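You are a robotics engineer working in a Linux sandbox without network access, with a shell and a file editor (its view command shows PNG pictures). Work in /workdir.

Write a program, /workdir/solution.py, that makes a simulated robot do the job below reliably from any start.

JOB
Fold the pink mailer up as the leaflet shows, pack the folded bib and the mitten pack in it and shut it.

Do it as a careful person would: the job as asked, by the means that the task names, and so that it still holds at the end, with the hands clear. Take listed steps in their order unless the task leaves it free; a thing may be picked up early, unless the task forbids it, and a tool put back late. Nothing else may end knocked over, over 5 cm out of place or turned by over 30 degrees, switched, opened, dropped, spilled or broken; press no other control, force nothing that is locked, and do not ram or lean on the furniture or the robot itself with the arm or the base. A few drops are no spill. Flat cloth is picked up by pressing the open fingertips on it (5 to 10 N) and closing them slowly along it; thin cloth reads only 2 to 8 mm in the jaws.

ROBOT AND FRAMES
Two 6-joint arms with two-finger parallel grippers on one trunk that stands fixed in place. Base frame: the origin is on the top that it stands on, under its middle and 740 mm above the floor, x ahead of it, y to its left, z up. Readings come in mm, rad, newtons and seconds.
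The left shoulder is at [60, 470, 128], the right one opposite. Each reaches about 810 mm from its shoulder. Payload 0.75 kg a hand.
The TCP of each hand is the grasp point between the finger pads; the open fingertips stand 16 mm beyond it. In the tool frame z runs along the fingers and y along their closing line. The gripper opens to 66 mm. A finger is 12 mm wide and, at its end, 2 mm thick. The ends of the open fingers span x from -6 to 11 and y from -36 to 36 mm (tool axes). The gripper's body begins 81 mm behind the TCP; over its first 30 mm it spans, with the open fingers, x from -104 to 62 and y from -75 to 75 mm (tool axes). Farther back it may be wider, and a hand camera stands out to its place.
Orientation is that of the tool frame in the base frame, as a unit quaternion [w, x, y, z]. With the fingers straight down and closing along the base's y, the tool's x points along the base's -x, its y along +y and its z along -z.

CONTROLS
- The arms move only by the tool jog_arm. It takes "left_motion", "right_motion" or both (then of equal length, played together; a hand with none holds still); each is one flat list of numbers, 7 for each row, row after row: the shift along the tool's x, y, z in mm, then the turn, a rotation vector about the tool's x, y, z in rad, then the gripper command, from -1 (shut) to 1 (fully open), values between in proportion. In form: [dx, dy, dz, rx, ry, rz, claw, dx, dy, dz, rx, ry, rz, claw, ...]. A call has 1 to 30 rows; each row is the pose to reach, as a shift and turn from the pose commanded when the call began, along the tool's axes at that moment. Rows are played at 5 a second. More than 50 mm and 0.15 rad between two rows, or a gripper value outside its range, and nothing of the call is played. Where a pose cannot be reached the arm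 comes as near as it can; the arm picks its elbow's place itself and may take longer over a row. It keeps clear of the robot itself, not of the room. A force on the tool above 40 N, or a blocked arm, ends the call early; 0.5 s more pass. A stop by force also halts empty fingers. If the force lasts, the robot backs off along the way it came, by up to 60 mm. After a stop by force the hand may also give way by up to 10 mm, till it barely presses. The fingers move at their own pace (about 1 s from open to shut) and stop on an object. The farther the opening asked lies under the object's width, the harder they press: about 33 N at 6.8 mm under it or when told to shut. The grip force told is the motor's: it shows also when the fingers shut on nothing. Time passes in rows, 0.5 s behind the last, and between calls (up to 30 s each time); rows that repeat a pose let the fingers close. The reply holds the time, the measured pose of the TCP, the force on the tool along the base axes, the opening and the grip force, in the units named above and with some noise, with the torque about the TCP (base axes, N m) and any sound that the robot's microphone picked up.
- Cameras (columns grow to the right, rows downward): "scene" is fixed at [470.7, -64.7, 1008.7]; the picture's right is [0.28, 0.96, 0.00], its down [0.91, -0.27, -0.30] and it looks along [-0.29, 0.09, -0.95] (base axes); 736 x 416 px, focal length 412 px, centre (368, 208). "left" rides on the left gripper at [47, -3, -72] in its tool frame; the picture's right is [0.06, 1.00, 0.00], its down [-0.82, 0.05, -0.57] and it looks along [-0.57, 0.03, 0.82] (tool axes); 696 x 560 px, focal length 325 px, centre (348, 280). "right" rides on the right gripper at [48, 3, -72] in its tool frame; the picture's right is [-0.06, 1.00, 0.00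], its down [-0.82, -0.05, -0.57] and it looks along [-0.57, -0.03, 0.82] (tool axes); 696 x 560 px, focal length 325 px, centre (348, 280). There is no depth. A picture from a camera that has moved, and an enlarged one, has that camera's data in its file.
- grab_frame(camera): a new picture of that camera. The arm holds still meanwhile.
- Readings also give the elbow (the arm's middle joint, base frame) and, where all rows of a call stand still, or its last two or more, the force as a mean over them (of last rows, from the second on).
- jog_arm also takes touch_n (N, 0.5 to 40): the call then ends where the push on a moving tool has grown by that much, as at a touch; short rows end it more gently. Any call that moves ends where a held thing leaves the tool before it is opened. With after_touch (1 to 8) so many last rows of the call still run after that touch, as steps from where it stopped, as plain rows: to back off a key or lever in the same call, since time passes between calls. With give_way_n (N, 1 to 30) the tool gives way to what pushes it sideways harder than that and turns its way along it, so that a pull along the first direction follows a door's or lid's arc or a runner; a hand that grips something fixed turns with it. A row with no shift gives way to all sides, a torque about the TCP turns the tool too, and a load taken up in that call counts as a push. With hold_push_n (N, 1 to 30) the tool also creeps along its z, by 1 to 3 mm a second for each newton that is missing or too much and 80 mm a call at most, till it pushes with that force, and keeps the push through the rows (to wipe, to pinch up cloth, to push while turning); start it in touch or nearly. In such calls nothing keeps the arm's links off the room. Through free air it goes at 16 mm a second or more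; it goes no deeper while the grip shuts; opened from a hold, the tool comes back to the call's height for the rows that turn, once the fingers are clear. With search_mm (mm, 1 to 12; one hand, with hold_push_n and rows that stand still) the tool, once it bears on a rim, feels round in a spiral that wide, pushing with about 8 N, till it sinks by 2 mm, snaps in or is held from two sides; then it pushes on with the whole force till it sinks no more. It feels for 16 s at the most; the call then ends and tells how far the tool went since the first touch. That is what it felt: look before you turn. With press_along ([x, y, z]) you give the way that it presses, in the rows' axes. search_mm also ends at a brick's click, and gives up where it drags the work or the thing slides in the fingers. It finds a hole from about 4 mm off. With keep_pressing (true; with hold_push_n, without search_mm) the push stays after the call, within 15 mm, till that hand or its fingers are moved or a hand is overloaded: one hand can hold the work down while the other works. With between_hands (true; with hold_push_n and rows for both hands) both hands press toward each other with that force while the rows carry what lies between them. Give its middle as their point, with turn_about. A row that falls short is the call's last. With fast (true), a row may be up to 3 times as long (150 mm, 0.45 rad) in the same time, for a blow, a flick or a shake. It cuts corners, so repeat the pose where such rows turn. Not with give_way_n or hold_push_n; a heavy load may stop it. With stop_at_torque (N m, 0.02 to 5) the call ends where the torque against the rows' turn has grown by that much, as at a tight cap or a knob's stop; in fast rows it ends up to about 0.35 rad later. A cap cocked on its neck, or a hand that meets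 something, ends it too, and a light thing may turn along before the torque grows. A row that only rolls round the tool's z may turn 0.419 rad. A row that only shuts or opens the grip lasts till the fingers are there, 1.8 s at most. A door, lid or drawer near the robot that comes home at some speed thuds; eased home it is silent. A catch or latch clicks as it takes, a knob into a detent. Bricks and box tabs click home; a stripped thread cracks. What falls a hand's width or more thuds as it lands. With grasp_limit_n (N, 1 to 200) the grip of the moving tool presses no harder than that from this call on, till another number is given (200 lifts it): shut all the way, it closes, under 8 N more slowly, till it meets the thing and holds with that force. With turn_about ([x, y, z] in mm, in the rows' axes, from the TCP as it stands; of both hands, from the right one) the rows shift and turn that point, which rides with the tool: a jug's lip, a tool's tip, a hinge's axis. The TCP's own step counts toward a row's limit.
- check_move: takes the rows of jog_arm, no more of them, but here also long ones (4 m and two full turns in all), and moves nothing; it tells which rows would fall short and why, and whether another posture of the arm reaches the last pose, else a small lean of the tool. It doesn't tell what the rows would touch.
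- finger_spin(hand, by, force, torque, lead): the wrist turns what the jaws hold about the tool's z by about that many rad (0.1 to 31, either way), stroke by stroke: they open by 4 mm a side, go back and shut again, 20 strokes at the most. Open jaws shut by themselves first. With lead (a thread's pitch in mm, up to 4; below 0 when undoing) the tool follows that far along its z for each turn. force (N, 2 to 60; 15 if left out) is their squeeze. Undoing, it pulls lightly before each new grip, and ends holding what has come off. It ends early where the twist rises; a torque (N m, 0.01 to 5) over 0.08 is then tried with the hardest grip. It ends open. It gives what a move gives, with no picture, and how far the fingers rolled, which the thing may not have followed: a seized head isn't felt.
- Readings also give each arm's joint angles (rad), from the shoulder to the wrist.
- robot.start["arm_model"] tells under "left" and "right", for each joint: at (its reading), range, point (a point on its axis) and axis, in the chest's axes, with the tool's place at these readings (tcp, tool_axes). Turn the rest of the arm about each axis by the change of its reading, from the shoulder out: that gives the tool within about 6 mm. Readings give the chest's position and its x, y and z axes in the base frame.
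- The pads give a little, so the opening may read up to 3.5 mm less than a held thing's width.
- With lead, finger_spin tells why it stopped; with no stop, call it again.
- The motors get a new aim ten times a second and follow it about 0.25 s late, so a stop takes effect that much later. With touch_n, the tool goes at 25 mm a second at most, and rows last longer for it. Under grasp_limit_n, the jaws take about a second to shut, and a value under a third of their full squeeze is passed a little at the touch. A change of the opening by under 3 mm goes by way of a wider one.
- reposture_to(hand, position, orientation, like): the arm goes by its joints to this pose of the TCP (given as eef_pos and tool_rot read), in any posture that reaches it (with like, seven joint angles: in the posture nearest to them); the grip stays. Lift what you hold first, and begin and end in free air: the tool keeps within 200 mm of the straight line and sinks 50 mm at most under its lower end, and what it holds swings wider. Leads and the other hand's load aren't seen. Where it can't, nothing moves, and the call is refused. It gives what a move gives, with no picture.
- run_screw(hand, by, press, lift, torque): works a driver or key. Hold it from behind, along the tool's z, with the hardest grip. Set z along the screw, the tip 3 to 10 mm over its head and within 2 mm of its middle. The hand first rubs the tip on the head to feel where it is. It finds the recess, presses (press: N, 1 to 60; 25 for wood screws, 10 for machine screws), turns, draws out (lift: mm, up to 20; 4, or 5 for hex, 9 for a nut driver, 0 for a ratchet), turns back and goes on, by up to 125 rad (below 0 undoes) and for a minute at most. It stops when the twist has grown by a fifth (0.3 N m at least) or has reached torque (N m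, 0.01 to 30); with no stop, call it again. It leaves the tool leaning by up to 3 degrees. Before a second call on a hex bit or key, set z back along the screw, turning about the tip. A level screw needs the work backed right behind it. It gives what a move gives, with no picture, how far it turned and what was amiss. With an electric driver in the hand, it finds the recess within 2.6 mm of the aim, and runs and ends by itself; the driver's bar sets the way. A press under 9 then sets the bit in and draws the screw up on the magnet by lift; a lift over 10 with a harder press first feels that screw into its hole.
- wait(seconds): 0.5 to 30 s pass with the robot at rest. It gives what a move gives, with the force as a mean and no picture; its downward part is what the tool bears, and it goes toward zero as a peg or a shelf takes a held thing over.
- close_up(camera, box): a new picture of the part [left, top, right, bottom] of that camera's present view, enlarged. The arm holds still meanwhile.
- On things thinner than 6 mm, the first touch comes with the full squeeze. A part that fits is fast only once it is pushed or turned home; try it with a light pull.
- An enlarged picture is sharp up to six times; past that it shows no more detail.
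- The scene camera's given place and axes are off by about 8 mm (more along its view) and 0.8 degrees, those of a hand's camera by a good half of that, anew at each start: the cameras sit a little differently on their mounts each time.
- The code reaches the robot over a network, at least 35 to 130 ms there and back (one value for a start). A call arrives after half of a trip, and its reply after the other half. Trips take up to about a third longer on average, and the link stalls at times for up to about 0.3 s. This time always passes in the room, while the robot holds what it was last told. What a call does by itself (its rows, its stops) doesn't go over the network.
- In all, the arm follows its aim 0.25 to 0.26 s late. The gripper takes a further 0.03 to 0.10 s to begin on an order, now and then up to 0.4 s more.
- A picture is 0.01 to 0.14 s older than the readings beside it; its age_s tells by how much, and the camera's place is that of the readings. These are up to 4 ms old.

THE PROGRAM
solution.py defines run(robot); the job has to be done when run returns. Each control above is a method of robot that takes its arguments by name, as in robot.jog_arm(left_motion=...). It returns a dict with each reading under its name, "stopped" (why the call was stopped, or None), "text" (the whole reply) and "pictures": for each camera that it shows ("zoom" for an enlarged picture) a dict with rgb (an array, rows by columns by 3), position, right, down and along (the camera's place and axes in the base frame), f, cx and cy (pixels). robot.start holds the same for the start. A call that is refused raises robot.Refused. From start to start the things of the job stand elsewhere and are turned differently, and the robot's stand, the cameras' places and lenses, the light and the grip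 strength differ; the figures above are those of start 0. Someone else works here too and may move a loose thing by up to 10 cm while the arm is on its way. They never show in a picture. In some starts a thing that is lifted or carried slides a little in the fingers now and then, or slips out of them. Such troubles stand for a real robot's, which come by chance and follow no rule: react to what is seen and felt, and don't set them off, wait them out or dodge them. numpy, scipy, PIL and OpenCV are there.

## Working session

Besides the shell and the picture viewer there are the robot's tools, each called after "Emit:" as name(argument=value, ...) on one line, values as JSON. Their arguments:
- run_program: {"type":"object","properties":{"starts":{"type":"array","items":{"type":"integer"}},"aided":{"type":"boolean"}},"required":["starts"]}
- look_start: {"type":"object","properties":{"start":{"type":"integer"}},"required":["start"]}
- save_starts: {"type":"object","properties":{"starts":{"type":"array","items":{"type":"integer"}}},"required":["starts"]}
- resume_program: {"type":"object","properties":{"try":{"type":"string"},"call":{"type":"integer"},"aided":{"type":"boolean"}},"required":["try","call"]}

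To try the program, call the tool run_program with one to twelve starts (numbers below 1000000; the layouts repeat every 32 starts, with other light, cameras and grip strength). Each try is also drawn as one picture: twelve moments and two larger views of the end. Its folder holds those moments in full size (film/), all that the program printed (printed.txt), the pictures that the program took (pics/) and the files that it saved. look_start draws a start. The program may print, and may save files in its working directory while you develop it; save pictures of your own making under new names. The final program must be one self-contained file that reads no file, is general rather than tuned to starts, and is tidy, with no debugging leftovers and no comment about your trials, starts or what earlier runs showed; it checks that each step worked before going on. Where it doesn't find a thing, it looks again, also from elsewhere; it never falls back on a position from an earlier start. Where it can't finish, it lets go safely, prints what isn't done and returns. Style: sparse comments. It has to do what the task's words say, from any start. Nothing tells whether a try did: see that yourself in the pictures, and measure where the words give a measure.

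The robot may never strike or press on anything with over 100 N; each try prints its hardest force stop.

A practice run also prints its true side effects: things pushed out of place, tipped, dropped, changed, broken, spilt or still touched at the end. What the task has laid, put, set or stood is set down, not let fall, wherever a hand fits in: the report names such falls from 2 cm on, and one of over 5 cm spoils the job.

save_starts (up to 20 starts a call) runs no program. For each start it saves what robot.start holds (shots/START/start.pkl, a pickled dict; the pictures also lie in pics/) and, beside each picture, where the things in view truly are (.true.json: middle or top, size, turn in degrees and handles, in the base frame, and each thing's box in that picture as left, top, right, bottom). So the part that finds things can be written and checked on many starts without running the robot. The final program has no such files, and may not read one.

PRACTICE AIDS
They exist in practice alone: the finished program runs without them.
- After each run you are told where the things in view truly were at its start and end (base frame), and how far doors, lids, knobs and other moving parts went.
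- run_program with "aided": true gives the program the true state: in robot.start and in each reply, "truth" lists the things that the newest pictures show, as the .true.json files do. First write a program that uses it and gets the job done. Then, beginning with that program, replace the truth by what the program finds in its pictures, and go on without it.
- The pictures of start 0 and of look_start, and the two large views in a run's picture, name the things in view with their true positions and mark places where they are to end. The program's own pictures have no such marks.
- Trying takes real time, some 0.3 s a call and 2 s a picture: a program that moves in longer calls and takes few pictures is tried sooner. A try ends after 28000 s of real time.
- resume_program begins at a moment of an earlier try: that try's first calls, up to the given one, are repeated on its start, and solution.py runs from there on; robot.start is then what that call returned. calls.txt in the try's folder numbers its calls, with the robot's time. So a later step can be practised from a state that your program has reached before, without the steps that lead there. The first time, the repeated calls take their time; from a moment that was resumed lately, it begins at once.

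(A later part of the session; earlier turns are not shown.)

Emit:
run_program(starts=[200,201,202,203,204,205,206,207,208,209,210,211])

```text
start 200: the program ran to its end; ended at 1150 s after 437 calls; force stops 0; side effects: none; picture: runs/068_start200/film.png
truly, at the start (base frame, mm): pink mailer middle [162.0, 25.0, 2.0], turned 81.0 degrees; folded bib middle [71.0, -303.0, 9.0], turned 121.0 degrees; pink mailer inside top [158.0, 26.0, 3.0], turned 81.0 degrees; mitten pack middle [79.0, 314.0, 9.0], turned -100.0 degrees; pink mailer left front ear middle [229.0, -95.0, 2.0], turned to -0.0 degrees (shut 90.0, open 0.0); pink mailer front wall middle [246.0, 12.0, 2.0], turned to 0.0 degrees (shut 90.0, open 0.0); pink mailer left outer wall middle [144.0, -94.0, 2.0], turned to -0.0 degrees (shut 90.0, open 0.0); pink mailer right front ear middle [261.0, 120.0, 2.0], turned to -0.0 degrees (shut 90.0, open 0.0); pink mailer left wall top middle [139.0, -128.0, 2.0], turned to 0.0 degrees (shut 90.0, open 0.0); pink mailer right inner wall middle [190.0, 212.0, 2.0], turned to 0.0 degrees (shut 90.0, open 0.0); pink mailer right wall top middle [185.0, 178.0, 2.0], turned to 0.0 degrees (shut 90.0, open 0.0); pink mailer left inner wall middle [134.0, -162.0, 2.0], turned to 0.0 degrees (shut 90.0, open 0.0); pink mailer right outer wall middle [180.0, 144.0, 2.0], turned to -0.0 degrees (shut 90.0, open 0.0); pink mailer right back ear middle [95.0, 145.0, 2.0], turned to 0.0 degrees (shut 90.0, open 0.0); pink mailer left back ear middle [62.0, -70.0, 2.0], turned to 0.0 degrees (shut 90.0, open 0.0); pink mailer back wall middle [77.0, 38.0, 2.0], turned to -0.0 degrees (shut 90.0, open 0.0)
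truly, at the end (base frame, mm): pink mailer middle [230.0, 21.0, 2.0], turned 96.0 degrees; folded bib middle [222.0, 14.0, 12.0], turned 95.0 degrees; pink mailer inside top [226.0, 21.0, 3.0], turned 96.0 degrees; mitten pack middle [221.0, 17.0, 29.0], turned -84.0 degrees; pink mailer right wall top middle [221.0, 106.0, 65.0], turned to 84.3 degrees (shut 90.0, open 0.0); pink mailer right front ear middle [252.0, 109.0, 32.0], turned to 89.6 degrees (shut 90.0, open 0.0); pink mailer right outer wall middle [221.0, 109.0, 33.0], turned to 89.6 degrees (shut 90.0, open 0.0); pink mailer right inner wall middle [222.0, 102.0, 34.0], turned to 95.0 degrees (shut 90.0, open 0.0); pink mailer right lid wing middle [221.0, 95.0, 39.0], turned to 94.9 degrees (shut 90.0, open 0.0); pink mailer left wall top middle [240.0, -64.0, 65.0], turned to 83.6 degrees (shut 90.0, open 0.0); pink mailer left outer wall middle [240.0, -67.0, 33.0], turned to 89.6 degrees (shut 90.0, open 0.0); pink mailer left front ear middle [270.0, -60.0, 32.0], turned to 89.5 degrees (shut 90.0, open 0.0); pink mailer left inner wall middle [239.0, -60.0, 34.0], turned to 95.7 degrees (shut 90.0, open 0.0); pink mailer left back ear middle [210.0, -67.0, 31.0], turned to 89.5 degrees (shut 90.0, open 0.0); pink mailer left lid wing middle [238.0, -55.0, 39.0], turned to 91.6 degrees (shut 90.0, open 0.0); pink mailer lid middle [230.0, 21.0, 62.0], turned to 91.2 degrees (shut 90.0, open 0.0)
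truly, parts that move: pink mailer left front ear turns from 90 (shut) to 0 (open) degrees: -0 at the start, -26.3 to 158.8 on the way, 89.5 at the end; pink mailer front wall turns from 90 (shut) to 0 (open) degrees: 0 at the start, -0.1 to 145.2 on the way, 89.1 at the end; pink mailer left outer wall turns from 90 (shut) to 0 (open) degrees: -0 at the start, -0 to 90.4 on the way, 89.6 at the end; pink mailer right front ear turns from 90 (shut) to 0 (open) degrees: -0 at the start, -19 to 158.6 on the way, 89.6 at the end; pink mailer left wall top turns from 90 (shut) to 0 (open) degrees: 0 at the start, 0 to 83.9 on the way, 83.6 at the end; pink mailer right inner wall turns from 90 (shut) to 0 (open) degrees: 0 at the start, -0.2 to 109.7 on the way, 95 at the end; pink mailer right wall top turns from 90 (shut) to 0 (open) degrees: 0 at the start, -0.1 to 85.4 on the way, 84.3 at the end; pink mailer left inner wall turns from 90 (shut) to 0 (open) degrees: 0 at the start, 0 to 103.3 on the way, 95.7 at the end
The mailer is packed and shut.

start 201: the program ran to its end; ended at 1180 s after 433 calls; force stops 0; side effects: none; picture: runs/068_start201/film.png
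truly, at the start (base frame, mm): pink mailer middle [191.0, -3.0, 2.0], turned 114.0 degrees; folded bib middle [156.0, -333.0, 9.0], turned -127.0 degrees; pink mailer inside top [188.0, -5.0, 3.0], turned 114.0 degrees; mitten pack middle [178.0, 308.0, 9.0], turned 115.0 degrees; pink mailer front wall middle [269.0, 31.0, 2.0], turned to 0.0 degrees (shut 90.0, open 0.0); pink mailer left inner wall middle [267.0, -176.0, 2.0], turned to 0.0 degrees (shut 90.0, open 0.0); pink mailer left front ear middle [312.0, -69.0, 2.0], turned to -0.0 degrees (shut 90.0, open 0.0); pink mailer left wall top middle [253.0, -145.0, 2.0], turned to 0.0 degrees (shut 90.0, open 0.0); pink mailer left outer wall middle [239.0, -113.0, 2.0], turned to -0.0 degrees (shut 90.0, open 0.0); pink mailer right outer wall middle [143.0, 107.0, 2.0], turned to -0.0 degrees (shut 90.0, open 0.0); pink mailer right wall top middle [129.0, 139.0, 2.0], turned to 0.0 degrees (shut 90.0, open 0.0); pink mailer right inner wall middle [115.0, 170.0, 2.0], turned to 0.0 degrees (shut 90.0, open 0.0); pink mailer left back ear middle [158.0, -136.0, 2.0], turned to 0.0 degrees (shut 90.0, open 0.0); pink mailer right back ear middle [71.0, 63.0, 2.0], turned to 0.0 degrees (shut 90.0, open 0.0); pink mailer back wall middle [113.0, -37.0, 2.0], turned to -0.0 degrees (shut 90.0, open 0.0); pink mailer left lid wing middle [76.0, -163.0, 2.0], turned to 0.0 degrees (shut 90.0, open 0.0)
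truly, at the end (base frame, mm): pink mailer middle [233.0, 19.0, 2.0], turned 97.0 degrees; folded bib middle [224.0, 15.0, 12.0], turned -84.0 degrees; pink mailer inside top [229.0, 19.0, 3.0], turned 97.0 degrees; mitten pack middle [224.0, 19.0, 29.0], turned 97.0 degrees; pink mailer right wall top middle [223.0, 104.0, 65.0], turned to 85.0 degrees (shut 90.0, open 0.0); pink mailer right front ear middle [254.0, 107.0, 32.0], turned to 89.5 degrees (shut 90.0, open 0.0); pink mailer right outer wall middle [223.0, 107.0, 33.0], turned to 89.6 degrees (shut 90.0, open 0.0); pink mailer right inner wall middle [224.0, 100.0, 34.0], turned to 94.3 degrees (shut 90.0, open 0.0); pink mailer right lid wing middle [223.0, 94.0, 39.0], turned to 93.8 degrees (shut 90.0, open 0.0); pink mailer left wall top middle [244.0, -65.0, 65.0], turned to 83.3 degrees (shut 90.0, open 0.0); pink mailer left outer wall middle [244.0, -69.0, 33.0], turned to 89.6 degrees (shut 90.0, open 0.0); pink mailer left front ear middle [274.0, -62.0, 32.0], turned to 89.5 degrees (shut 90.0, open 0.0); pink mailer left inner wall middle [243.0, -62.0, 34.0], turned to 96.0 degrees (shut 90.0, open 0.0); pink mailer left back ear middle [214.0, -69.0, 31.0], turned to 89.5 degrees (shut 90.0, open 0.0); pink mailer left lid wing middle [242.0, -57.0, 39.0], turned to 90.9 degrees (shut 90.0, open 0.0); pink mailer lid middle [233.0, 19.0, 62.0], turned to 91.2 degrees (shut 90.0, open 0.0)
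truly, parts that move: pink mailer front wall turns from 90 (shut) to 0 (open) degrees: 0 at the start, 0 to 147.4 on the way, 89.1 at the end; pink mailer left inner wall turns from 90 (shut) to 0 (open) degrees: 0 at the start, -0.1 to 105.7 on the way, 96 at the end; pink mailer left front ear turns from 90 (shut) to 0 (open) degrees: -0 at the start, -25 to 159.2 on the way, 89.5 at the end; pink mailer left wall top turns from 90 (shut) to 0 (open) degrees: 0 at the start, 0 to 83.6 on the way, 83.3 at the end; pink mailer left outer wall turns from 90 (shut) to 0 (open) degrees: -0 at the start, -0 to 90.4 on the way, 89.6 at the end; pink mailer right outer wall turns from 90 (shut) to 0 (open) degrees: -0 at the start, -0 to 90.4 on the way, 89.6 at the end; pink mailer right wall top turns from 90 (shut) to 0 (open) degrees: 0 at the start, 0 to 85.5 on the way, 85 at the end; pink mailer right inner wall turns from 90 (shut) to 0 (open) degrees: 0 at the start, 0 to 109.6 on the way, 94.3 at the end
The mailer is packed and shut.

start 202: the program ran to its end; ended at 1174 s after 436 calls; force stops 0; side effects: none; picture: runs/068_start202/film.png
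truly, at the start (base frame, mm): pink mailer middle [240.0, -73.0, 2.0], turned 95.0 degrees; folded bib middle [122.0, -329.0, 9.0], turned 80.0 degrees; pink mailer inside top [236.0, -73.0, 3.0], turned 95.0 degrees; mitten pack middle [44.0, 333.0, 9.0], turned -168.0 degrees; pink mailer right front ear middle [313.0, 43.0, 2.0], turned to -0.0 degrees (shut 90.0, open 0.0); pink mailer right wall top middle [225.0, 81.0, 2.0], turned to 0.0 degrees (shut 90.0, open 0.0); pink mailer right outer wall middle [228.0, 47.0, 2.0], turned to -0.0 degrees (shut 90.0, open 0.0); pink mailer right inner wall middle [222.0, 115.0, 2.0], turned to 0.0 degrees (shut 90.0, open 0.0); pink mailer front wall middle [324.0, -65.0, 2.0], turned to 0.0 degrees (shut 90.0, open 0.0); pink mailer left inner wall middle [257.0, -261.0, 2.0], turned to 0.0 degrees (shut 90.0, open 0.0); pink mailer left wall top middle [254.0, -227.0, 2.0], turned to 0.0 degrees (shut 90.0, open 0.0); pink mailer left outer wall middle [251.0, -192.0, 2.0], turned to -0.0 degrees (shut 90.0, open 0.0); pink mailer left front ear middle [334.0, -173.0, 2.0], turned to -0.0 degrees (shut 90.0, open 0.0); pink mailer right back ear middle [146.0, 27.0, 2.0], turned to 0.0 degrees (shut 90.0, open 0.0); pink mailer left back ear middle [166.0, -189.0, 2.0], turned to 0.0 degrees (shut 90.0, open 0.0); pink mailer back wall middle [154.0, -81.0, 2.0], turned to -0.0 degrees (shut 90.0, open 0.0)
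truly, at the end (base frame, mm): pink mailer middle [236.0, 21.0, 2.0], turned 97.0 degrees; folded bib middle [227.0, 17.0, 12.0], turned 96.0 degrees; pink mailer inside top [232.0, 21.0, 3.0], turned 97.0 degrees; mitten pack middle [225.0, 21.0, 29.0], turned -83.0 degrees; pink mailer right wall top middle [226.0, 106.0, 65.0], turned to 84.3 degrees (shut 90.0, open 0.0); pink mailer right front ear middle [256.0, 109.0, 32.0], turned to 89.6 degrees (shut 90.0, open 0.0); pink mailer right outer wall middle [226.0, 109.0, 33.0], turned to 89.6 degrees (shut 90.0, open 0.0); pink mailer right inner wall middle [226.0, 102.0, 34.0], turned to 95.0 degrees (shut 90.0, open 0.0); pink mailer right lid wing middle [226.0, 96.0, 39.0], turned to 92.6 degrees (shut 90.0, open 0.0); pink mailer left wall top middle [245.0, -64.0, 65.0], turned to 83.3 degrees (shut 90.0, open 0.0); pink mailer left outer wall middle [246.0, -67.0, 33.0], turned to 89.6 degrees (shut 90.0, open 0.0); pink mailer left front ear middle [276.0, -60.0, 32.0], turned to 89.5 degrees (shut 90.0, open 0.0); pink mailer left inner wall middle [245.0, -60.0, 34.0], turned to 96.0 degrees (shut 90.0, open 0.0); pink mailer left back ear middle [216.0, -67.0, 31.0], turned to 89.5 degrees (shut 90.0, open 0.0); pink mailer left lid wing middle [243.0, -54.0, 39.0], turned to 92.6 degrees (shut 90.0, open 0.0); pink mailer lid middle [236.0, 21.0, 62.0], turned to 91.2 degrees (shut 90.0, open 0.0)
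truly, parts that move: pink mailer right front ear turns from 90 (shut) to 0 (open) degrees: -0 at the start, -16.4 to 158.6 on the way, 89.6 at the end; pink mailer right wall top turns from 90 (shut) to 0 (open) degrees: 0 at the start, 0 to 84.7 on the way, 84.3 at the end; pink mailer right outer wall turns from 90 (shut) to 0 (open) degrees: -0 at the start, -0.1 to 90.4 on the way, 89.6 at the end; pink mailer right inner wall turns from 90 (shut) to 0 (open) degrees: 0 at the start, -0.1 to 110.3 on the way, 95 at the end; pink mailer front wall turns from 90 (shut) to 0 (open) degrees: 0 at the start, 0 to 144.1 on the way, 89.1 at the end; pink mailer left inner wall turns from 90 (shut) to 0 (open) degrees: 0 at the start, 0 to 101.8 on the way, 96 at the end; pink mailer left wall top turns from 90 (shut) to 0 (open) degrees: 0 at the start, 0 to 83.5 on the way, 83.3 at the end; pink mailer left outer wall turns from 90 (shut) to 0 (open) degrees: -0 at the start, -0 to 90.5 on the way, 89.6 at the end
The mailer is packed and shut.

start 203: the program ran to its end; ended at 1170 s after 428 calls; force stops 0; side effects: none; picture: runs/068_start203/film.png
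truly, at the start (base frame, mm): pink mailer middle [176.0, -59.0, 2.0], turned 114.0 degrees; folded bib middle [170.0, -341.0, 9.0], turned -89.0 degrees; pink mailer inside top [172.0, -61.0, 3.0], turned 114.0 degrees; mitten pack middle [227.0, 347.0, 9.0], turned 75.0 degrees; pink mailer front wall middle [254.0, -25.0, 2.0], turned to 0.0 degrees (shut 90.0, open 0.0); pink mailer left inner wall middle [252.0, -232.0, 2.0], turned to 0.0 degrees (shut 90.0, open 0.0); pink mailer left wall top middle [238.0, -201.0, 2.0], turned to 0.0 degrees (shut 90.0, open 0.0); pink mailer left front ear middle [296.0, -125.0, 2.0], turned to -0.0 degrees (shut 90.0, open 0.0); pink mailer left outer wall middle [224.0, -169.0, 2.0], turned to -0.0 degrees (shut 90.0, open 0.0); pink mailer right outer wall middle [127.0, 51.0, 2.0], turned to -0.0 degrees (shut 90.0, open 0.0); pink mailer right wall top middle [113.0, 83.0, 2.0], turned to 0.0 degrees (shut 90.0, open 0.0); pink mailer right inner wall middle [99.0, 114.0, 2.0], turned to 0.0 degrees (shut 90.0, open 0.0); pink mailer left back ear middle [142.0, -193.0, 2.0], turned to 0.0 degrees (shut 90.0, open 0.0); pink mailer back wall middle [97.0, -94.0, 2.0], turned to -0.0 degrees (shut 90.0, open 0.0); pink mailer right back ear middle [55.0, 7.0, 2.0], turned to 0.0 degrees (shut 90.0, open 0.0); pink mailer left lid wing middle [61.0, -219.0, 2.0], turned to 0.0 degrees (shut 90.0, open 0.0)
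truly, at the end (base frame, mm): pink mailer middle [236.0, 22.0, 2.0], turned 97.0 degrees; folded bib middle [223.0, 22.0, 12.0], turned -84.0 degrees; pink mailer inside top [232.0, 21.0, 3.0], turned 97.0 degrees; mitten pack middle [224.0, 24.0, 29.0], turned 97.0 degrees; pink mailer right wall top middle [226.0, 107.0, 65.0], turned to 85.3 degrees (shut 90.0, open 0.0); pink mailer right front ear middle [256.0, 110.0, 32.0], turned to 89.8 degrees (shut 90.0, open 0.0); pink mailer right outer wall middle [225.0, 110.0, 33.0], turned to 89.6 degrees (shut 90.0, open 0.0); pink mailer right inner wall middle [226.0, 103.0, 34.0], turned to 94.0 degrees (shut 90.0, open 0.0); pink mailer right lid wing middle [226.0, 97.0, 39.0], turned to 92.9 degrees (shut 90.0, open 0.0); pink mailer left wall top middle [245.0, -63.0, 65.0], turned to 82.9 degrees (shut 90.0, open 0.0); pink mailer left outer wall middle [246.0, -66.0, 33.0], turned to 89.6 degrees (shut 90.0, open 0.0); pink mailer left front ear middle [276.0, -59.0, 32.0], turned to 89.5 degrees (shut 90.0, open 0.0); pink mailer left inner wall middle [245.0, -59.0, 34.0], turned to 96.4 degrees (shut 90.0, open 0.0); pink mailer left back ear middle [216.0, -66.0, 31.0], turned to 89.5 degrees (shut 90.0, open 0.0); pink mailer left lid wing middle [243.0, -53.0, 39.0], turned to 94.9 degrees (shut 90.0, open 0.0); pink mailer lid middle [235.0, 22.0, 62.0], turned to 91.3 degrees (shut 90.0, open 0.0)
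truly, parts that move: pink mailer front wall turns from 90 (shut) to 0 (open) degrees: 0 at the start, 0 to 145.5 on the way, 89.1 at the end; pink mailer left inner wall turns from 90 (shut) to 0 (open) degrees: 0 at the start, -0.2 to 109.5 on the way, 96.4 at the end; pink mailer left wall top turns from 90 (shut) to 0 (open) degrees: 0 at the start, -0.2 to 83.1 on the way, 82.9 at the end; pink mailer left front ear turns from 90 (shut) to 0 (open) degrees: -0 at the start, -19.9 to 160.6 on the way, 89.5 at the end; pink mailer left outer wall turns from 90 (shut) to 0 (open) degrees: -0 at the start, -0 to 90.4 on the way, 89.6 at the end; pink mailer right outer wall turns from 90 (shut) to 0 (open) degrees: -0 at the start, -0 to 90.5 on the way, 89.6 at the end; pink mailer right wall top turns from 90 (shut) to 0 (open) degrees: 0 at the start, 0 to 85.7 on the way, 85.3 at the end; pink mailer right inner wall turns from 90 (shut) to 0 (open) degrees: 0 at the start, 0 to 108.9 on the way, 94 at the end
The mailer is packed and shut.

start 204: the program ran to its end; ended at 1179 s after 438 calls; force stops 0; side effects: none; picture: runs/068_start204/film.png
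truly, at the start (base frame, mm): pink mailer middle [159.0, -60.0, 2.0], turned 93.0 degrees; folded bib middle [27.0, -299.0, 9.0], turned -50.0 degrees; pink mailer inside top [155.0, -60.0, 3.0], turned 93.0 degrees; mitten pack middle [84.0, 269.0, 9.0], turned 18.0 degrees; pink mailer right front ear middle [237.0, 53.0, 2.0], turned to -0.0 degrees (shut 90.0, open 0.0); pink mailer front wall middle [244.0, -56.0, 2.0], turned to 0.0 degrees (shut 90.0, open 0.0); pink mailer right outer wall middle [153.0, 60.0, 2.0], turned to -0.0 degrees (shut 90.0, open 0.0); pink mailer right wall top middle [151.0, 94.0, 2.0], turned to 0.0 degrees (shut 90.0, open 0.0); pink mailer right inner wall middle [149.0, 129.0, 2.0], turned to 0.0 degrees (shut 90.0, open 0.0); pink mailer left front ear middle [249.0, -164.0, 2.0], turned to -0.0 degrees (shut 90.0, open 0.0); pink mailer right back ear middle [69.0, 44.0, 2.0], turned to 0.0 degrees (shut 90.0, open 0.0); pink mailer back wall middle [74.0, -65.0, 2.0], turned to -0.0 degrees (shut 90.0, open 0.0); pink mailer left outer wall middle [166.0, -180.0, 2.0], turned to -0.0 degrees (shut 90.0, open 0.0); pink mailer left wall top middle [167.0, -215.0, 2.0], turned to 0.0 degrees (shut 90.0, open 0.0); pink mailer left back ear middle [81.0, -173.0, 2.0], turned to 0.0 degrees (shut 90.0, open 0.0); pink mailer left inner wall middle [169.0, -249.0, 2.0], turned to 0.0 degrees (shut 90.0, open 0.0)
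truly, at the end (base frame, mm): pink mailer middle [235.0, 24.0, 2.0], turned 97.0 degrees; folded bib middle [225.0, 21.0, 12.0], turned -83.0 degrees; pink mailer inside top [232.0, 24.0, 3.0], turned 97.0 degrees; mitten pack middle [223.0, 24.0, 29.0], turned 96.0 degrees; pink mailer right wall top middle [225.0, 109.0, 65.0], turned to 85.4 degrees (shut 90.0, open 0.0); pink mailer right front ear middle [256.0, 112.0, 32.0], turned to 89.8 degrees (shut 90.0, open 0.0); pink mailer right outer wall middle [225.0, 112.0, 33.0], turned to 89.6 degrees (shut 90.0, open 0.0); pink mailer right inner wall middle [226.0, 105.0, 34.0], turned to 93.9 degrees (shut 90.0, open 0.0); pink mailer right lid wing middle [225.0, 99.0, 39.0], turned to 93.5 degrees (shut 90.0, open 0.0); pink mailer left wall top middle [246.0, -60.0, 65.0], turned to 83.8 degrees (shut 90.0, open 0.0); pink mailer left outer wall middle [246.0, -64.0, 33.0], turned to 89.6 degrees (shut 90.0, open 0.0); pink mailer left front ear middle [276.0, -57.0, 32.0], turned to 89.5 degrees (shut 90.0, open 0.0); pink mailer left inner wall middle [245.0, -57.0, 34.0], turned to 95.5 degrees (shut 90.0, open 0.0); pink mailer left back ear middle [216.0, -64.0, 31.0], turned to 89.5 degrees (shut 90.0, open 0.0); pink mailer left lid wing middle [243.0, -51.0, 39.0], turned to 93.1 degrees (shut 90.0, open 0.0); pink mailer lid middle [235.0, 24.0, 62.0], turned to 91.2 degrees (shut 90.0, open 0.0)
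truly, parts that move: pink mailer right front ear turns from 90 (shut) to 0 (open) degrees: -0 at the start, -19.6 to 158.4 on the way, 89.8 at the end; pink mailer front wall turns from 90 (shut) to 0 (open) degrees: 0 at the start, 0 to 145.4 on the way, 89.1 at the end; pink mailer right outer wall turns from 90 (shut) to 0 (open) degrees: -0 at the start, -0 to 90.5 on the way, 89.6 at the end; pink mailer right wall top turns from 90 (shut) to 0 (open) degrees: 0 at the start, 0 to 85.8 on the way, 85.4 at the end; pink mailer right inner wall turns from 90 (shut) to 0 (open) degrees: 0 at the start, -0.1 to 109.2 on the way, 93.9 at the end; pink mailer left front ear turns from 90 (shut) to 0 (open) degrees: -0 at the start, -27.1 to 157.8 on the way, 89.5 at the end; pink mailer right back ear turns from 90 (shut) to 0 (open) degrees: 0 at the start, -31 to 160.1 on the way, 89.8 at the end; pink mailer back wall turns from 90 (shut) to 0 (open) degrees: -0 at the start, -1.5 to 148.9 on the way, 91.2 at the end
The mailer is packed and shut.

start 205: the program ran to its end; ended at 1150 s after 430 calls; force stops 0; side effects: none; picture: runs/068_start205/film.png
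truly, at the start (base frame, mm): pink mailer middle [187.0, 24.0, 2.0], turned 64.0 degrees; folded bib middle [302.0, -236.0, 9.0], turned -102.0 degrees; pink mailer inside top [184.0, 26.0, 3.0], turned 64.0 degrees; mitten pack middle [198.0, 307.0, 9.0], turned 75.0 degrees; pink mailer front wall middle [264.0, -13.0, 2.0], turned to 0.0 degrees (shut 90.0, open 0.0); pink mailer left front ear middle [215.0, -111.0, 2.0], turned to -0.0 degrees (shut 90.0, open 0.0); pink mailer right front ear middle [310.0, 85.0, 2.0], turned to -0.0 degrees (shut 90.0, open 0.0); pink mailer right inner wall middle [270.0, 194.0, 2.0], turned to 0.0 degrees (shut 90.0, open 0.0); pink mailer right wall top middle [255.0, 163.0, 2.0], turned to 0.0 degrees (shut 90.0, open 0.0); pink mailer left outer wall middle [135.0, -84.0, 2.0], turned to -0.0 degrees (shut 90.0, open 0.0); pink mailer right outer wall middle [240.0, 132.0, 2.0], turned to -0.0 degrees (shut 90.0, open 0.0); pink mailer left wall top middle [119.0, -115.0, 2.0], turned to 0.0 degrees (shut 90.0, open 0.0); pink mailer left inner wall middle [104.0, -146.0, 2.0], turned to 0.0 degrees (shut 90.0, open 0.0); pink mailer right back ear middle [159.0, 159.0, 2.0], turned to 0.0 degrees (shut 90.0, open 0.0); pink mailer left back ear middle [64.0, -37.0, 2.0], turned to 0.0 degrees (shut 90.0, open 0.0); pink mailer back wall middle [110.0, 62.0, 2.0], turned to -0.0 degrees (shut 90.0, open 0.0)
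truly, at the end (base frame, mm): pink mailer middle [236.0, 17.0, 2.0], turned 97.0 degrees; folded bib middle [226.0, 15.0, 12.0], turned -84.0 degrees; pink mailer inside top [232.0, 17.0, 3.0], turned 97.0 degrees; mitten pack middle [225.0, 18.0, 29.0], turned 97.0 degrees; pink mailer right wall top middle [226.0, 102.0, 65.0], turned to 84.6 degrees (shut 90.0, open 0.0); pink mailer right front ear middle [256.0, 105.0, 32.0], turned to 89.8 degrees (shut 90.0, open 0.0); pink mailer right outer wall middle [226.0, 105.0, 33.0], turned to 89.6 degrees (shut 90.0, open 0.0); pink mailer right inner wall middle [226.0, 98.0, 34.0], turned to 94.8 degrees (shut 90.0, open 0.0); pink mailer right lid wing middle [226.0, 92.0, 39.0], turned to 93.3 degrees (shut 90.0, open 0.0); pink mailer left wall top middle [245.0, -67.0, 65.0], turned to 83.6 degrees (shut 90.0, open 0.0); pink mailer left outer wall middle [246.0, -71.0, 33.0], turned to 89.6 degrees (shut 90.0, open 0.0); pink mailer left front ear middle [276.0, -64.0, 32.0], turned to 89.5 degrees (shut 90.0, open 0.0); pink mailer left inner wall middle [245.0, -64.0, 34.0], turned to 95.7 degrees (shut 90.0, open 0.0); pink mailer left back ear middle [216.0, -71.0, 31.0], turned to 89.5 degrees (shut 90.0, open 0.0); pink mailer left lid wing middle [243.0, -58.0, 39.0], turned to 92.0 degrees (shut 90.0, open 0.0); pink mailer lid middle [235.0, 17.0, 62.0], turned to 91.3 degrees (shut 90.0, open 0.0)
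truly, parts that move: pink mailer front wall turns from 90 (shut) to 0 (open) degrees: 0 at the start, -0.1 to 147.1 on the way, 89.1 at the end; pink mailer left front ear turns from 90 (shut) to 0 (open) degrees: -0 at the start, -30.4 to 161.6 on the way, 89.5 at the end; pink mailer right front ear turns from 90 (shut) to 0 (open) degrees: -0 at the start, -24.1 to 161.8 on the way, 89.8 at the end; pink mailer right inner wall turns from 90 (shut) to 0 (open) degrees: 0 at the start, -0.3 to 106.5 on the way, 94.8 at the end; pink mailer right wall top turns from 90 (shut) to 0 (open) degrees: 0 at the start, -0.3 to 84.9 on the way, 84.6 at the end; pink mailer left outer wall turns from 90 (shut) to 0 (open) degrees: -0 at the start, -0 to 90.5 on the way, 89.6 at the end; pink mailer right outer wall turns from 90 (shut) to 0 (open) degrees: -0 at the start, -0 to 90.5 on the way, 89.6 at the end; pink mailer left wall top turns from 90 (shut) to 0 (open) degrees: 0 at the start, 0 to 83.8 on the way, 83.6 at the end
The mailer is packed and shut.

start 206: the program ran to its end; ended at 1201 s after 436 calls; force stops 0; side effects: none; picture: runs/068_start206/film.png
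truly, at the start (base frame, mm): pink mailer middle [150.0, 59.0, 2.0], turned 117.0 degrees; folded bib middle [194.0, -278.0, 9.0], turned 87.0 degrees; pink mailer inside top [146.0, 57.0, 3.0], turned 117.0 degrees; mitten pack middle [163.0, 290.0, 9.0], turned -37.0 degrees; pink mailer left front ear middle [274.0, -1.0, 2.0], turned to -0.0 degrees (shut 90.0, open 0.0); pink mailer left inner wall middle [234.0, -110.0, 2.0], turned to 0.0 degrees (shut 90.0, open 0.0); pink mailer left wall top middle [219.0, -79.0, 2.0], turned to 0.0 degrees (shut 90.0, open 0.0); pink mailer left outer wall middle [204.0, -48.0, 2.0], turned to -0.0 degrees (shut 90.0, open 0.0); pink mailer front wall middle [226.0, 97.0, 2.0], turned to 0.0 degrees (shut 90.0, open 0.0); pink mailer left back ear middle [123.0, -76.0, 2.0], turned to 0.0 degrees (shut 90.0, open 0.0); pink mailer right front ear middle [176.0, 194.0, 2.0], turned to -0.0 degrees (shut 90.0, open 0.0); pink mailer back wall middle [73.0, 21.0, 2.0], turned to -0.0 degrees (shut 90.0, open 0.0); pink mailer left lid wing middle [43.0, -106.0, 2.0], turned to 0.0 degrees (shut 90.0, open 0.0); pink mailer right outer wall middle [96.0, 166.0, 2.0], turned to -0.0 degrees (shut 90.0, open 0.0); pink mailer right wall top middle [80.0, 198.0, 2.0], turned to 0.0 degrees (shut 90.0, open 0.0); pink mailer right inner wall middle [65.0, 228.0, 2.0], turned to 0.0 degrees (shut 90.0, open 0.0)
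truly, at the end (base frame, mm): pink mailer middle [234.0, 23.0, 2.0], turned 98.0 degrees; folded bib middle [226.0, 18.0, 12.0], turned 97.0 degrees; pink mailer inside top [230.0, 23.0, 3.0], turned 98.0 degrees; mitten pack middle [226.0, 23.0, 29.0], turned -82.0 degrees; pink mailer right wall top middle [223.0, 108.0, 65.0], turned to 85.0 degrees (shut 90.0, open 0.0); pink mailer right front ear middle [253.0, 112.0, 32.0], turned to 89.5 degrees (shut 90.0, open 0.0); pink mailer right outer wall middle [222.0, 111.0, 33.0], turned to 89.6 degrees (shut 90.0, open 0.0); pink mailer right inner wall middle [223.0, 104.0, 34.0], turned to 94.4 degrees (shut 90.0, open 0.0); pink mailer right lid wing middle [223.0, 97.0, 40.0], turned to 95.6 degrees (shut 90.0, open 0.0); pink mailer left wall top middle [246.0, -61.0, 65.0], turned to 83.5 degrees (shut 90.0, open 0.0); pink mailer left outer wall middle [246.0, -64.0, 33.0], turned to 89.6 degrees (shut 90.0, open 0.0); pink mailer left front ear middle [276.0, -57.0, 32.0], turned to 89.5 degrees (shut 90.0, open 0.0); pink mailer left back ear middle [217.0, -65.0, 31.0], turned to 89.5 degrees (shut 90.0, open 0.0); pink mailer left inner wall middle [245.0, -57.0, 34.0], turned to 95.8 degrees (shut 90.0, open 0.0); pink mailer left lid wing middle [244.0, -52.0, 40.0], turned to 92.9 degrees (shut 90.0, open 0.0); pink mailer lid middle [234.0, 23.0, 63.0], turned to 90.6 degrees (shut 90.0, open 0.0)
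truly, parts that move: pink mailer left front ear turns from 90 (shut) to 0 (open) degrees: -0 at the start, -23.6 to 160.2 on the way, 89.5 at the end; pink mailer left inner wall turns from 90 (shut) to 0 (open) degrees: 0 at the start, 0 to 106.1 on the way, 95.8 at the end; pink mailer left wall top turns from 90 (shut) to 0 (open) degrees: 0 at the start, -0.1 to 83.7 on the way, 83.5 at the end; pink mailer left outer wall turns from 90 (shut) to 0 (open) degrees: -0 at the start, -0 to 90.4 on the way, 89.6 at the end; pink mailer front wall turns from 90 (shut) to 0 (open) degrees: 0 at the start, -0.1 to 146.9 on the way, 89.1 at the end; pink mailer left back ear turns from 90 (shut) to 0 (open) degrees: 0 at the start, -29.4 to 161.5 on the way, 89.5 at the end; pink mailer right front ear turns from 90 (shut) to 0 (open) degrees: -0 at the start, -29.1 to 159.9 on the way, 89.5 at the end; pink mailer back wall turns from 90 (shut) to 0 (open) degrees: -0 at the start, -1.7 to 148.6 on the way, 91.2 at the end
The mailer is packed and shut.

start 207: the program ran to its end; ended at 1168 s after 433 calls; force stops 0; side effects: none; picture: runs/068_start207/film.png
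truly, at the start (base frame, mm): pink mailer middle [172.0, 69.0, 2.0], turned 121.0 degrees; folded bib middle [103.0, -304.0, 9.0], turned -60.0 degrees; pink mailer inside top [169.0, 66.0, 3.0], turned 121.0 degrees; mitten pack middle [287.0, 310.0, 9.0], turned -11.0 degrees; pink mailer left wall top middle [252.0, -64.0, 2.0], turned to 0.0 degrees (shut 90.0, open 0.0); pink mailer left inner wall middle [270.0, -94.0, 2.0], turned to 0.0 degrees (shut 90.0, open 0.0); pink mailer left outer wall middle [234.0, -34.0, 2.0], turned to -0.0 degrees (shut 90.0, open 0.0); pink mailer left front ear middle [300.0, 18.0, 2.0], turned to -0.0 degrees (shut 90.0, open 0.0); pink mailer left back ear middle [156.0, -68.0, 2.0], turned to 0.0 degrees (shut 90.0, open 0.0); pink mailer front wall middle [245.0, 112.0, 2.0], turned to 0.0 degrees (shut 90.0, open 0.0); pink mailer back wall middle [99.0, 25.0, 2.0], turned to -0.0 degrees (shut 90.0, open 0.0); pink mailer left lid wing middle [78.0, -105.0, 2.0], turned to 0.0 degrees (shut 90.0, open 0.0); pink mailer right front ear middle [189.0, 205.0, 2.0], turned to -0.0 degrees (shut 90.0, open 0.0); pink mailer lid middle [27.0, -19.0, 2.0], turned to -0.0 degrees (shut 90.0, open 0.0); pink mailer right outer wall middle [111.0, 172.0, 2.0], turned to -0.0 degrees (shut 90.0, open 0.0); pink mailer right wall top middle [93.0, 201.0, 2.0], turned to 0.0 degrees (shut 90.0, open 0.0)
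truly, at the end (base frame, mm): pink mailer middle [249.0, 18.0, 2.0], turned 97.0 degrees; folded bib middle [240.0, 15.0, 12.0], turned -83.0 degrees; pink mailer inside top [245.0, 18.0, 3.0], turned 97.0 degrees; mitten pack middle [239.0, 15.0, 29.0], turned -82.0 degrees; pink mailer right wall top middle [238.0, 103.0, 65.0], turned to 84.7 degrees (shut 90.0, open 0.0); pink mailer right front ear middle [268.0, 107.0, 32.0], turned to 89.5 degrees (shut 90.0, open 0.0); pink mailer right outer wall middle [238.0, 106.0, 33.0], turned to 89.6 degrees (shut 90.0, open 0.0); pink mailer right lid wing middle [241.0, 94.0, 45.0], turned to 93.0 degrees (shut 90.0, open 0.0); pink mailer right inner wall middle [239.0, 99.0, 34.0], turned to 94.6 degrees (shut 90.0, open 0.0); pink mailer left wall top middle [260.0, -66.0, 65.0], turned to 83.4 degrees (shut 90.0, open 0.0); pink mailer left outer wall middle [261.0, -69.0, 33.0], turned to 89.6 degrees (shut 90.0, open 0.0); pink mailer left back ear middle [231.0, -70.0, 31.0], turned to 89.5 degrees (shut 90.0, open 0.0); pink mailer left lid wing middle [260.0, -56.0, 45.0], turned to 93.5 degrees (shut 90.0, open 0.0); pink mailer left inner wall middle [260.0, -62.0, 34.0], turned to 95.9 degrees (shut 90.0, open 0.0); pink mailer left front ear middle [290.0, -62.0, 32.0], turned to 89.5 degrees (shut 90.0, open 0.0); pink mailer lid middle [249.0, 18.0, 69.0], turned to 84.6 degrees (shut 90.0, open 0.0)
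truly, parts that move: pink mailer left wall top turns from 90 (shut) to 0 (open) degrees: 0 at the start, 0 to 83.6 on the way, 83.4 at the end; pink mailer left inner wall turns from 90 (shut) to 0 (open) degrees: 0 at the start, -0.1 to 109.6 on the way, 95.9 at the end; pink mailer left outer wall turns from 90 (shut) to 0 (open) degrees: -0 at the start, -0 to 90.5 on the way, 89.6 at the end; pink mailer left front ear turns from 90 (shut) to 0 (open) degrees: -0 at the start, -18.3 to 160.7 on the way, 89.5 at the end; pink mailer left back ear turns from 90 (shut) to 0 (open) degrees: 0 at the start, -29.4 to 159.1 on the way, 89.5 at the end; pink mailer front wall turns from 90 (shut) to 0 (open) degrees: 0 at the start, -0.1 to 144.9 on the way, 89.6 at the end; pink mailer back wall turns from 90 (shut) to 0 (open) degrees: -0 at the start, -1.9 to 148.6 on the way, 91.1 at the end; pink mailer left lid wing turns from 90 (shut) to 0 (open) degrees: 0 at the start, 0 to 160.6 on the way, 93.5 at the end
The mailer is packed and shut.

start 208: the program ran to its end; ended at 1155 s after 432 calls; force stops 0; side effects: none; picture: runs/068_start208/film.png
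truly, at the start (base frame, mm): pink mailer middle [171.0, -91.0, 2.0], turned 75.0 degrees; folded bib middle [251.0, -381.0, 9.0], turned -85.0 degrees; pink mailer inside top [168.0, -90.0, 3.0], turned 75.0 degrees; mitten pack middle [306.0, 247.0, 9.0], turned -78.0 degrees; pink mailer right front ear middle [281.0, -8.0, 2.0], turned to -0.0 degrees (shut 90.0, open 0.0); pink mailer right outer wall middle [203.0, 25.0, 2.0], turned to -0.0 degrees (shut 90.0, open 0.0); pink mailer right wall top middle [212.0, 58.0, 2.0], turned to 0.0 degrees (shut 90.0, open 0.0); pink mailer right inner wall middle [221.0, 91.0, 2.0], turned to 0.0 degrees (shut 90.0, open 0.0); pink mailer front wall middle [254.0, -114.0, 2.0], turned to 0.0 degrees (shut 90.0, open 0.0); pink mailer right back ear middle [119.0, 36.0, 2.0], turned to 0.0 degrees (shut 90.0, open 0.0); pink mailer back wall middle [89.0, -69.0, 2.0], turned to -0.0 degrees (shut 90.0, open 0.0); pink mailer left front ear middle [224.0, -218.0, 2.0], turned to -0.0 degrees (shut 90.0, open 0.0); pink mailer right lid wing middle [34.0, 50.0, 2.0], turned to 0.0 degrees (shut 90.0, open 0.0); pink mailer left outer wall middle [140.0, -207.0, 2.0], turned to -0.0 degrees (shut 90.0, open 0.0); pink mailer lid middle [8.0, -47.0, 2.0], turned to -0.0 degrees (shut 90.0, open 0.0); pink mailer left wall top middle [131.0, -241.0, 2.0], turned to 0.0 degrees (shut 90.0, open 0.0)
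truly, at the end (base frame, mm): pink mailer middle [234.0, 21.0, 2.0], turned 97.0 degrees; folded bib middle [227.0, 18.0, 12.0], turned -83.0 degrees; pink mailer inside top [230.0, 20.0, 3.0], turned 97.0 degrees; mitten pack middle [227.0, 21.0, 29.0], turned -83.0 degrees; pink mailer right wall top middle [224.0, 105.0, 65.0], turned to 85.1 degrees (shut 90.0, open 0.0); pink mailer right front ear middle [254.0, 109.0, 32.0], turned to 89.5 degrees (shut 90.0, open 0.0); pink mailer right outer wall middle [224.0, 109.0, 33.0], turned to 89.6 degrees (shut 90.0, open 0.0); pink mailer right inner wall middle [225.0, 102.0, 34.0], turned to 94.2 degrees (shut 90.0, open 0.0); pink mailer right lid wing middle [224.0, 96.0, 39.0], turned to 92.0 degrees (shut 90.0, open 0.0); pink mailer left wall top middle [245.0, -64.0, 65.0], turned to 83.4 degrees (shut 90.0, open 0.0); pink mailer left outer wall middle [245.0, -67.0, 33.0], turned to 89.6 degrees (shut 90.0, open 0.0); pink mailer left front ear middle [275.0, -60.0, 32.0], turned to 89.5 degrees (shut 90.0, open 0.0); pink mailer left back ear middle [215.0, -67.0, 31.0], turned to 89.5 degrees (shut 90.0, open 0.0); pink mailer left inner wall middle [244.0, -60.0, 34.0], turned to 95.9 degrees (shut 90.0, open 0.0); pink mailer left lid wing middle [242.0, -54.0, 39.0], turned to 94.4 degrees (shut 90.0, open 0.0); pink mailer lid middle [234.0, 21.0, 62.0], turned to 91.3 degrees (shut 90.0, open 0.0)
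truly, parts that move: pink mailer right front ear turns from 90 (shut) to 0 (open) degrees: -0 at the start, -18 to 158.8 on the way, 89.5 at the end; pink mailer right outer wall turns from 90 (shut) to 0 (open) degrees: -0 at the start, -0 to 90.5 on the way, 89.6 at the end; pink mailer right wall top turns from 90 (shut) to 0 (open) degrees: 0 at the start, 0 to 85.3 on the way, 85.1 at the end; pink mailer right inner wall turns from 90 (shut) to 0 (open) degrees: 0 at the start, 0 to 105.2 on the way, 94.2 at the end; pink mailer front wall turns from 90 (shut) to 0 (open) degrees: 0 at the start, 0 to 144.7 on the way, 89.1 at the end; pink mailer right back ear turns from 90 (shut) to 0 (open) degrees: 0 at the start, -26.5 to 159.4 on the way, 89.5 at the end; pink mailer back wall turns from 90 (shut) to 0 (open) degrees: -0 at the start, -1.1 to 147.2 on the way, 91.2 at the end; pink mailer left front ear turns from 90 (shut) to 0 (open) degrees: -0 at the start, -25.9 to 160.3 on the way, 89.5 at the end
The mailer is packed and shut.

start 209: the program ran to its end; ended at 1205 s after 438 calls; force stops 0; side effects: none; picture: runs/068_start209/film.png
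truly, at the start (base frame, mm): pink mailer middle [217.0, 59.0, 2.0], turned 88.0 degrees; folded bib middle [209.0, -383.0, 9.0], turned 91.0 degrees; pink mailer inside top [213.0, 59.0, 3.0], turned 88.0 degrees; mitten pack middle [93.0, 306.0, 9.0], turned -24.0 degrees; pink mailer left front ear middle [297.0, -52.0, 2.0], turned to -0.0 degrees (shut 90.0, open 0.0); pink mailer right front ear middle [304.0, 165.0, 2.0], turned to -0.0 degrees (shut 90.0, open 0.0); pink mailer left wall top middle [211.0, -95.0, 2.0], turned to 0.0 degrees (shut 90.0, open 0.0); pink mailer left outer wall middle [212.0, -61.0, 2.0], turned to -0.0 degrees (shut 90.0, open 0.0); pink mailer left inner wall middle [210.0, -130.0, 2.0], turned to 0.0 degrees (shut 90.0, open 0.0); pink mailer right wall top middle [222.0, 214.0, 2.0], turned to 0.0 degrees (shut 90.0, open 0.0); pink mailer right inner wall middle [223.0, 248.0, 2.0], turned to 0.0 degrees (shut 90.0, open 0.0); pink mailer right outer wall middle [221.0, 179.0, 2.0], turned to -0.0 degrees (shut 90.0, open 0.0); pink mailer front wall middle [302.0, 56.0, 2.0], turned to 0.0 degrees (shut 90.0, open 0.0); pink mailer left back ear middle [129.0, -46.0, 2.0], turned to 0.0 degrees (shut 90.0, open 0.0); pink mailer right back ear middle [136.0, 171.0, 2.0], turned to 0.0 degrees (shut 90.0, open 0.0); pink mailer back wall middle [131.0, 62.0, 2.0], turned to -0.0 degrees (shut 90.0, open 0.0)
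truly, at the end (base frame, mm): pink mailer middle [235.0, 22.0, 2.0], turned 97.0 degrees; folded bib middle [225.0, 19.0, 12.0], turned 97.0 degrees; pink mailer inside top [231.0, 21.0, 3.0], turned 97.0 degrees; mitten pack middle [224.0, 22.0, 29.0], turned -83.0 degrees; pink mailer right wall top middle [225.0, 106.0, 65.0], turned to 85.1 degrees (shut 90.0, open 0.0); pink mailer right front ear middle [256.0, 110.0, 32.0], turned to 89.5 degrees (shut 90.0, open 0.0); pink mailer right outer wall middle [225.0, 110.0, 33.0], turned to 89.6 degrees (shut 90.0, open 0.0); pink mailer right inner wall middle [226.0, 102.0, 34.0], turned to 94.2 degrees (shut 90.0, open 0.0); pink mailer right lid wing middle [225.0, 97.0, 39.0], turned to 92.6 degrees (shut 90.0, open 0.0); pink mailer left wall top middle [245.0, -63.0, 65.0], turned to 83.7 degrees (shut 90.0, open 0.0); pink mailer left outer wall middle [245.0, -66.0, 33.0], turned to 89.6 degrees (shut 90.0, open 0.0); pink mailer left front ear middle [275.0, -60.0, 32.0], turned to 89.5 degrees (shut 90.0, open 0.0); pink mailer left inner wall middle [244.0, -59.0, 34.0], turned to 95.7 degrees (shut 90.0, open 0.0); pink mailer left back ear middle [215.0, -66.0, 31.0], turned to 89.5 degrees (shut 90.0, open 0.0); pink mailer left lid wing middle [242.0, -53.0, 39.0], turned to 94.5 degrees (shut 90.0, open 0.0); pink mailer lid middle [235.0, 22.0, 62.0], turned to 91.2 degrees (shut 90.0, open 0.0)
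truly, parts that move: pink mailer left front ear turns from 90 (shut) to 0 (open) degrees: -0 at the start, -24.6 to 163 on the way, 89.5 at the end; pink mailer right front ear turns from 90 (shut) to 0 (open) degrees: -0 at the start, -30.5 to 159.8 on the way, 89.5 at the end; pink mailer left wall top turns from 90 (shut) to 0 (open) degrees: 0 at the start, 0 to 84 on the way, 83.7 at the end; pink mailer left outer wall turns from 90 (shut) to 0 (open) degrees: -0 at the start, -0.1 to 90.5 on the way, 89.6 at the end; pink mailer left inner wall turns from 90 (shut) to 0 (open) degrees: 0 at the start, 0 to 108.2 on the way, 95.7 at the end; pink mailer right wall top turns from 90 (shut) to 0 (open) degrees: 0 at the start, 0 to 85.4 on the way, 85.1 at the end; pink mailer right inner wall turns from 90 (shut) to 0 (open) degrees: 0 at the start, 0 to 109.3 on the way, 94.2 at the end; pink mailer right outer wall turns from 90 (shut) to 0 (open) degrees: -0 at the start, -0 to 90.4 on the way, 89.6 at the end
The mailer is packed and shut.

start 210: the program ran to its end; ended at 1172 s after 439 calls; force stops 0; side effects: none; picture: runs/068_start210/film.png
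truly, at the start (base frame, mm): pink mailer middle [254.0, 45.0, 2.0], turned 73.0 degrees; folded bib middle [134.0, -291.0, 9.0], turned 36.0 degrees; pink mailer inside top [250.0, 47.0, 3.0], turned 73.0 degrees; mitten pack middle [251.0, 415.0, 9.0], turned 117.0 degrees; pink mailer front wall middle [336.0, 20.0, 2.0], turned to 0.0 degrees (shut 90.0, open 0.0); pink mailer left front ear middle [303.0, -83.0, 2.0], turned to -0.0 degrees (shut 90.0, open 0.0); pink mailer left outer wall middle [219.0, -69.0, 2.0], turned to -0.0 degrees (shut 90.0, open 0.0); pink mailer left wall top middle [209.0, -103.0, 2.0], turned to 0.0 degrees (shut 90.0, open 0.0); pink mailer right front ear middle [366.0, 125.0, 2.0], turned to -0.0 degrees (shut 90.0, open 0.0); pink mailer right inner wall middle [310.0, 226.0, 2.0], turned to 0.0 degrees (shut 90.0, open 0.0); pink mailer left inner wall middle [199.0, -135.0, 2.0], turned to 0.0 degrees (shut 90.0, open 0.0); pink mailer right wall top middle [299.0, 193.0, 2.0], turned to 0.0 degrees (shut 90.0, open 0.0); pink mailer right outer wall middle [289.0, 160.0, 2.0], turned to -0.0 degrees (shut 90.0, open 0.0); pink mailer back wall middle [172.0, 71.0, 2.0], turned to -0.0 degrees (shut 90.0, open 0.0); pink mailer left back ear middle [142.0, -34.0, 2.0], turned to 0.0 degrees (shut 90.0, open 0.0); pink mailer right back ear middle [206.0, 174.0, 2.0], turned to 0.0 degrees (shut 90.0, open 0.0)
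truly, at the end (base frame, mm): pink mailer middle [232.0, 22.0, 2.0], turned 96.0 degrees; folded bib middle [223.0, 19.0, 12.0], turned 97.0 degrees; pink mailer inside top [228.0, 22.0, 3.0], turned 96.0 degrees; mitten pack middle [223.0, 24.0, 29.0], turned 96.0 degrees; pink mailer right wall top middle [223.0, 107.0, 65.0], turned to 85.5 degrees (shut 90.0, open 0.0); pink mailer right front ear middle [253.0, 110.0, 32.0], turned to 89.9 degrees (shut 90.0, open 0.0); pink mailer right outer wall middle [222.0, 110.0, 33.0], turned to 89.6 degrees (shut 90.0, open 0.0); pink mailer right inner wall middle [223.0, 103.0, 34.0], turned to 93.8 degrees (shut 90.0, open 0.0); pink mailer right lid wing middle [223.0, 97.0, 39.0], turned to 93.7 degrees (shut 90.0, open 0.0); pink mailer left wall top middle [242.0, -62.0, 65.0], turned to 83.6 degrees (shut 90.0, open 0.0); pink mailer left outer wall middle [242.0, -66.0, 33.0], turned to 89.6 degrees (shut 90.0, open 0.0); pink mailer left front ear middle [272.0, -59.0, 32.0], turned to 89.5 degrees (shut 90.0, open 0.0); pink mailer left inner wall middle [241.0, -59.0, 34.0], turned to 95.7 degrees (shut 90.0, open 0.0); pink mailer left back ear middle [212.0, -66.0, 31.0], turned to 89.5 degrees (shut 90.0, open 0.0); pink mailer left lid wing middle [240.0, -53.0, 39.0], turned to 93.4 degrees (shut 90.0, open 0.0); pink mailer lid middle [232.0, 22.0, 62.0], turned to 91.2 degrees (shut 90.0, open 0.0)
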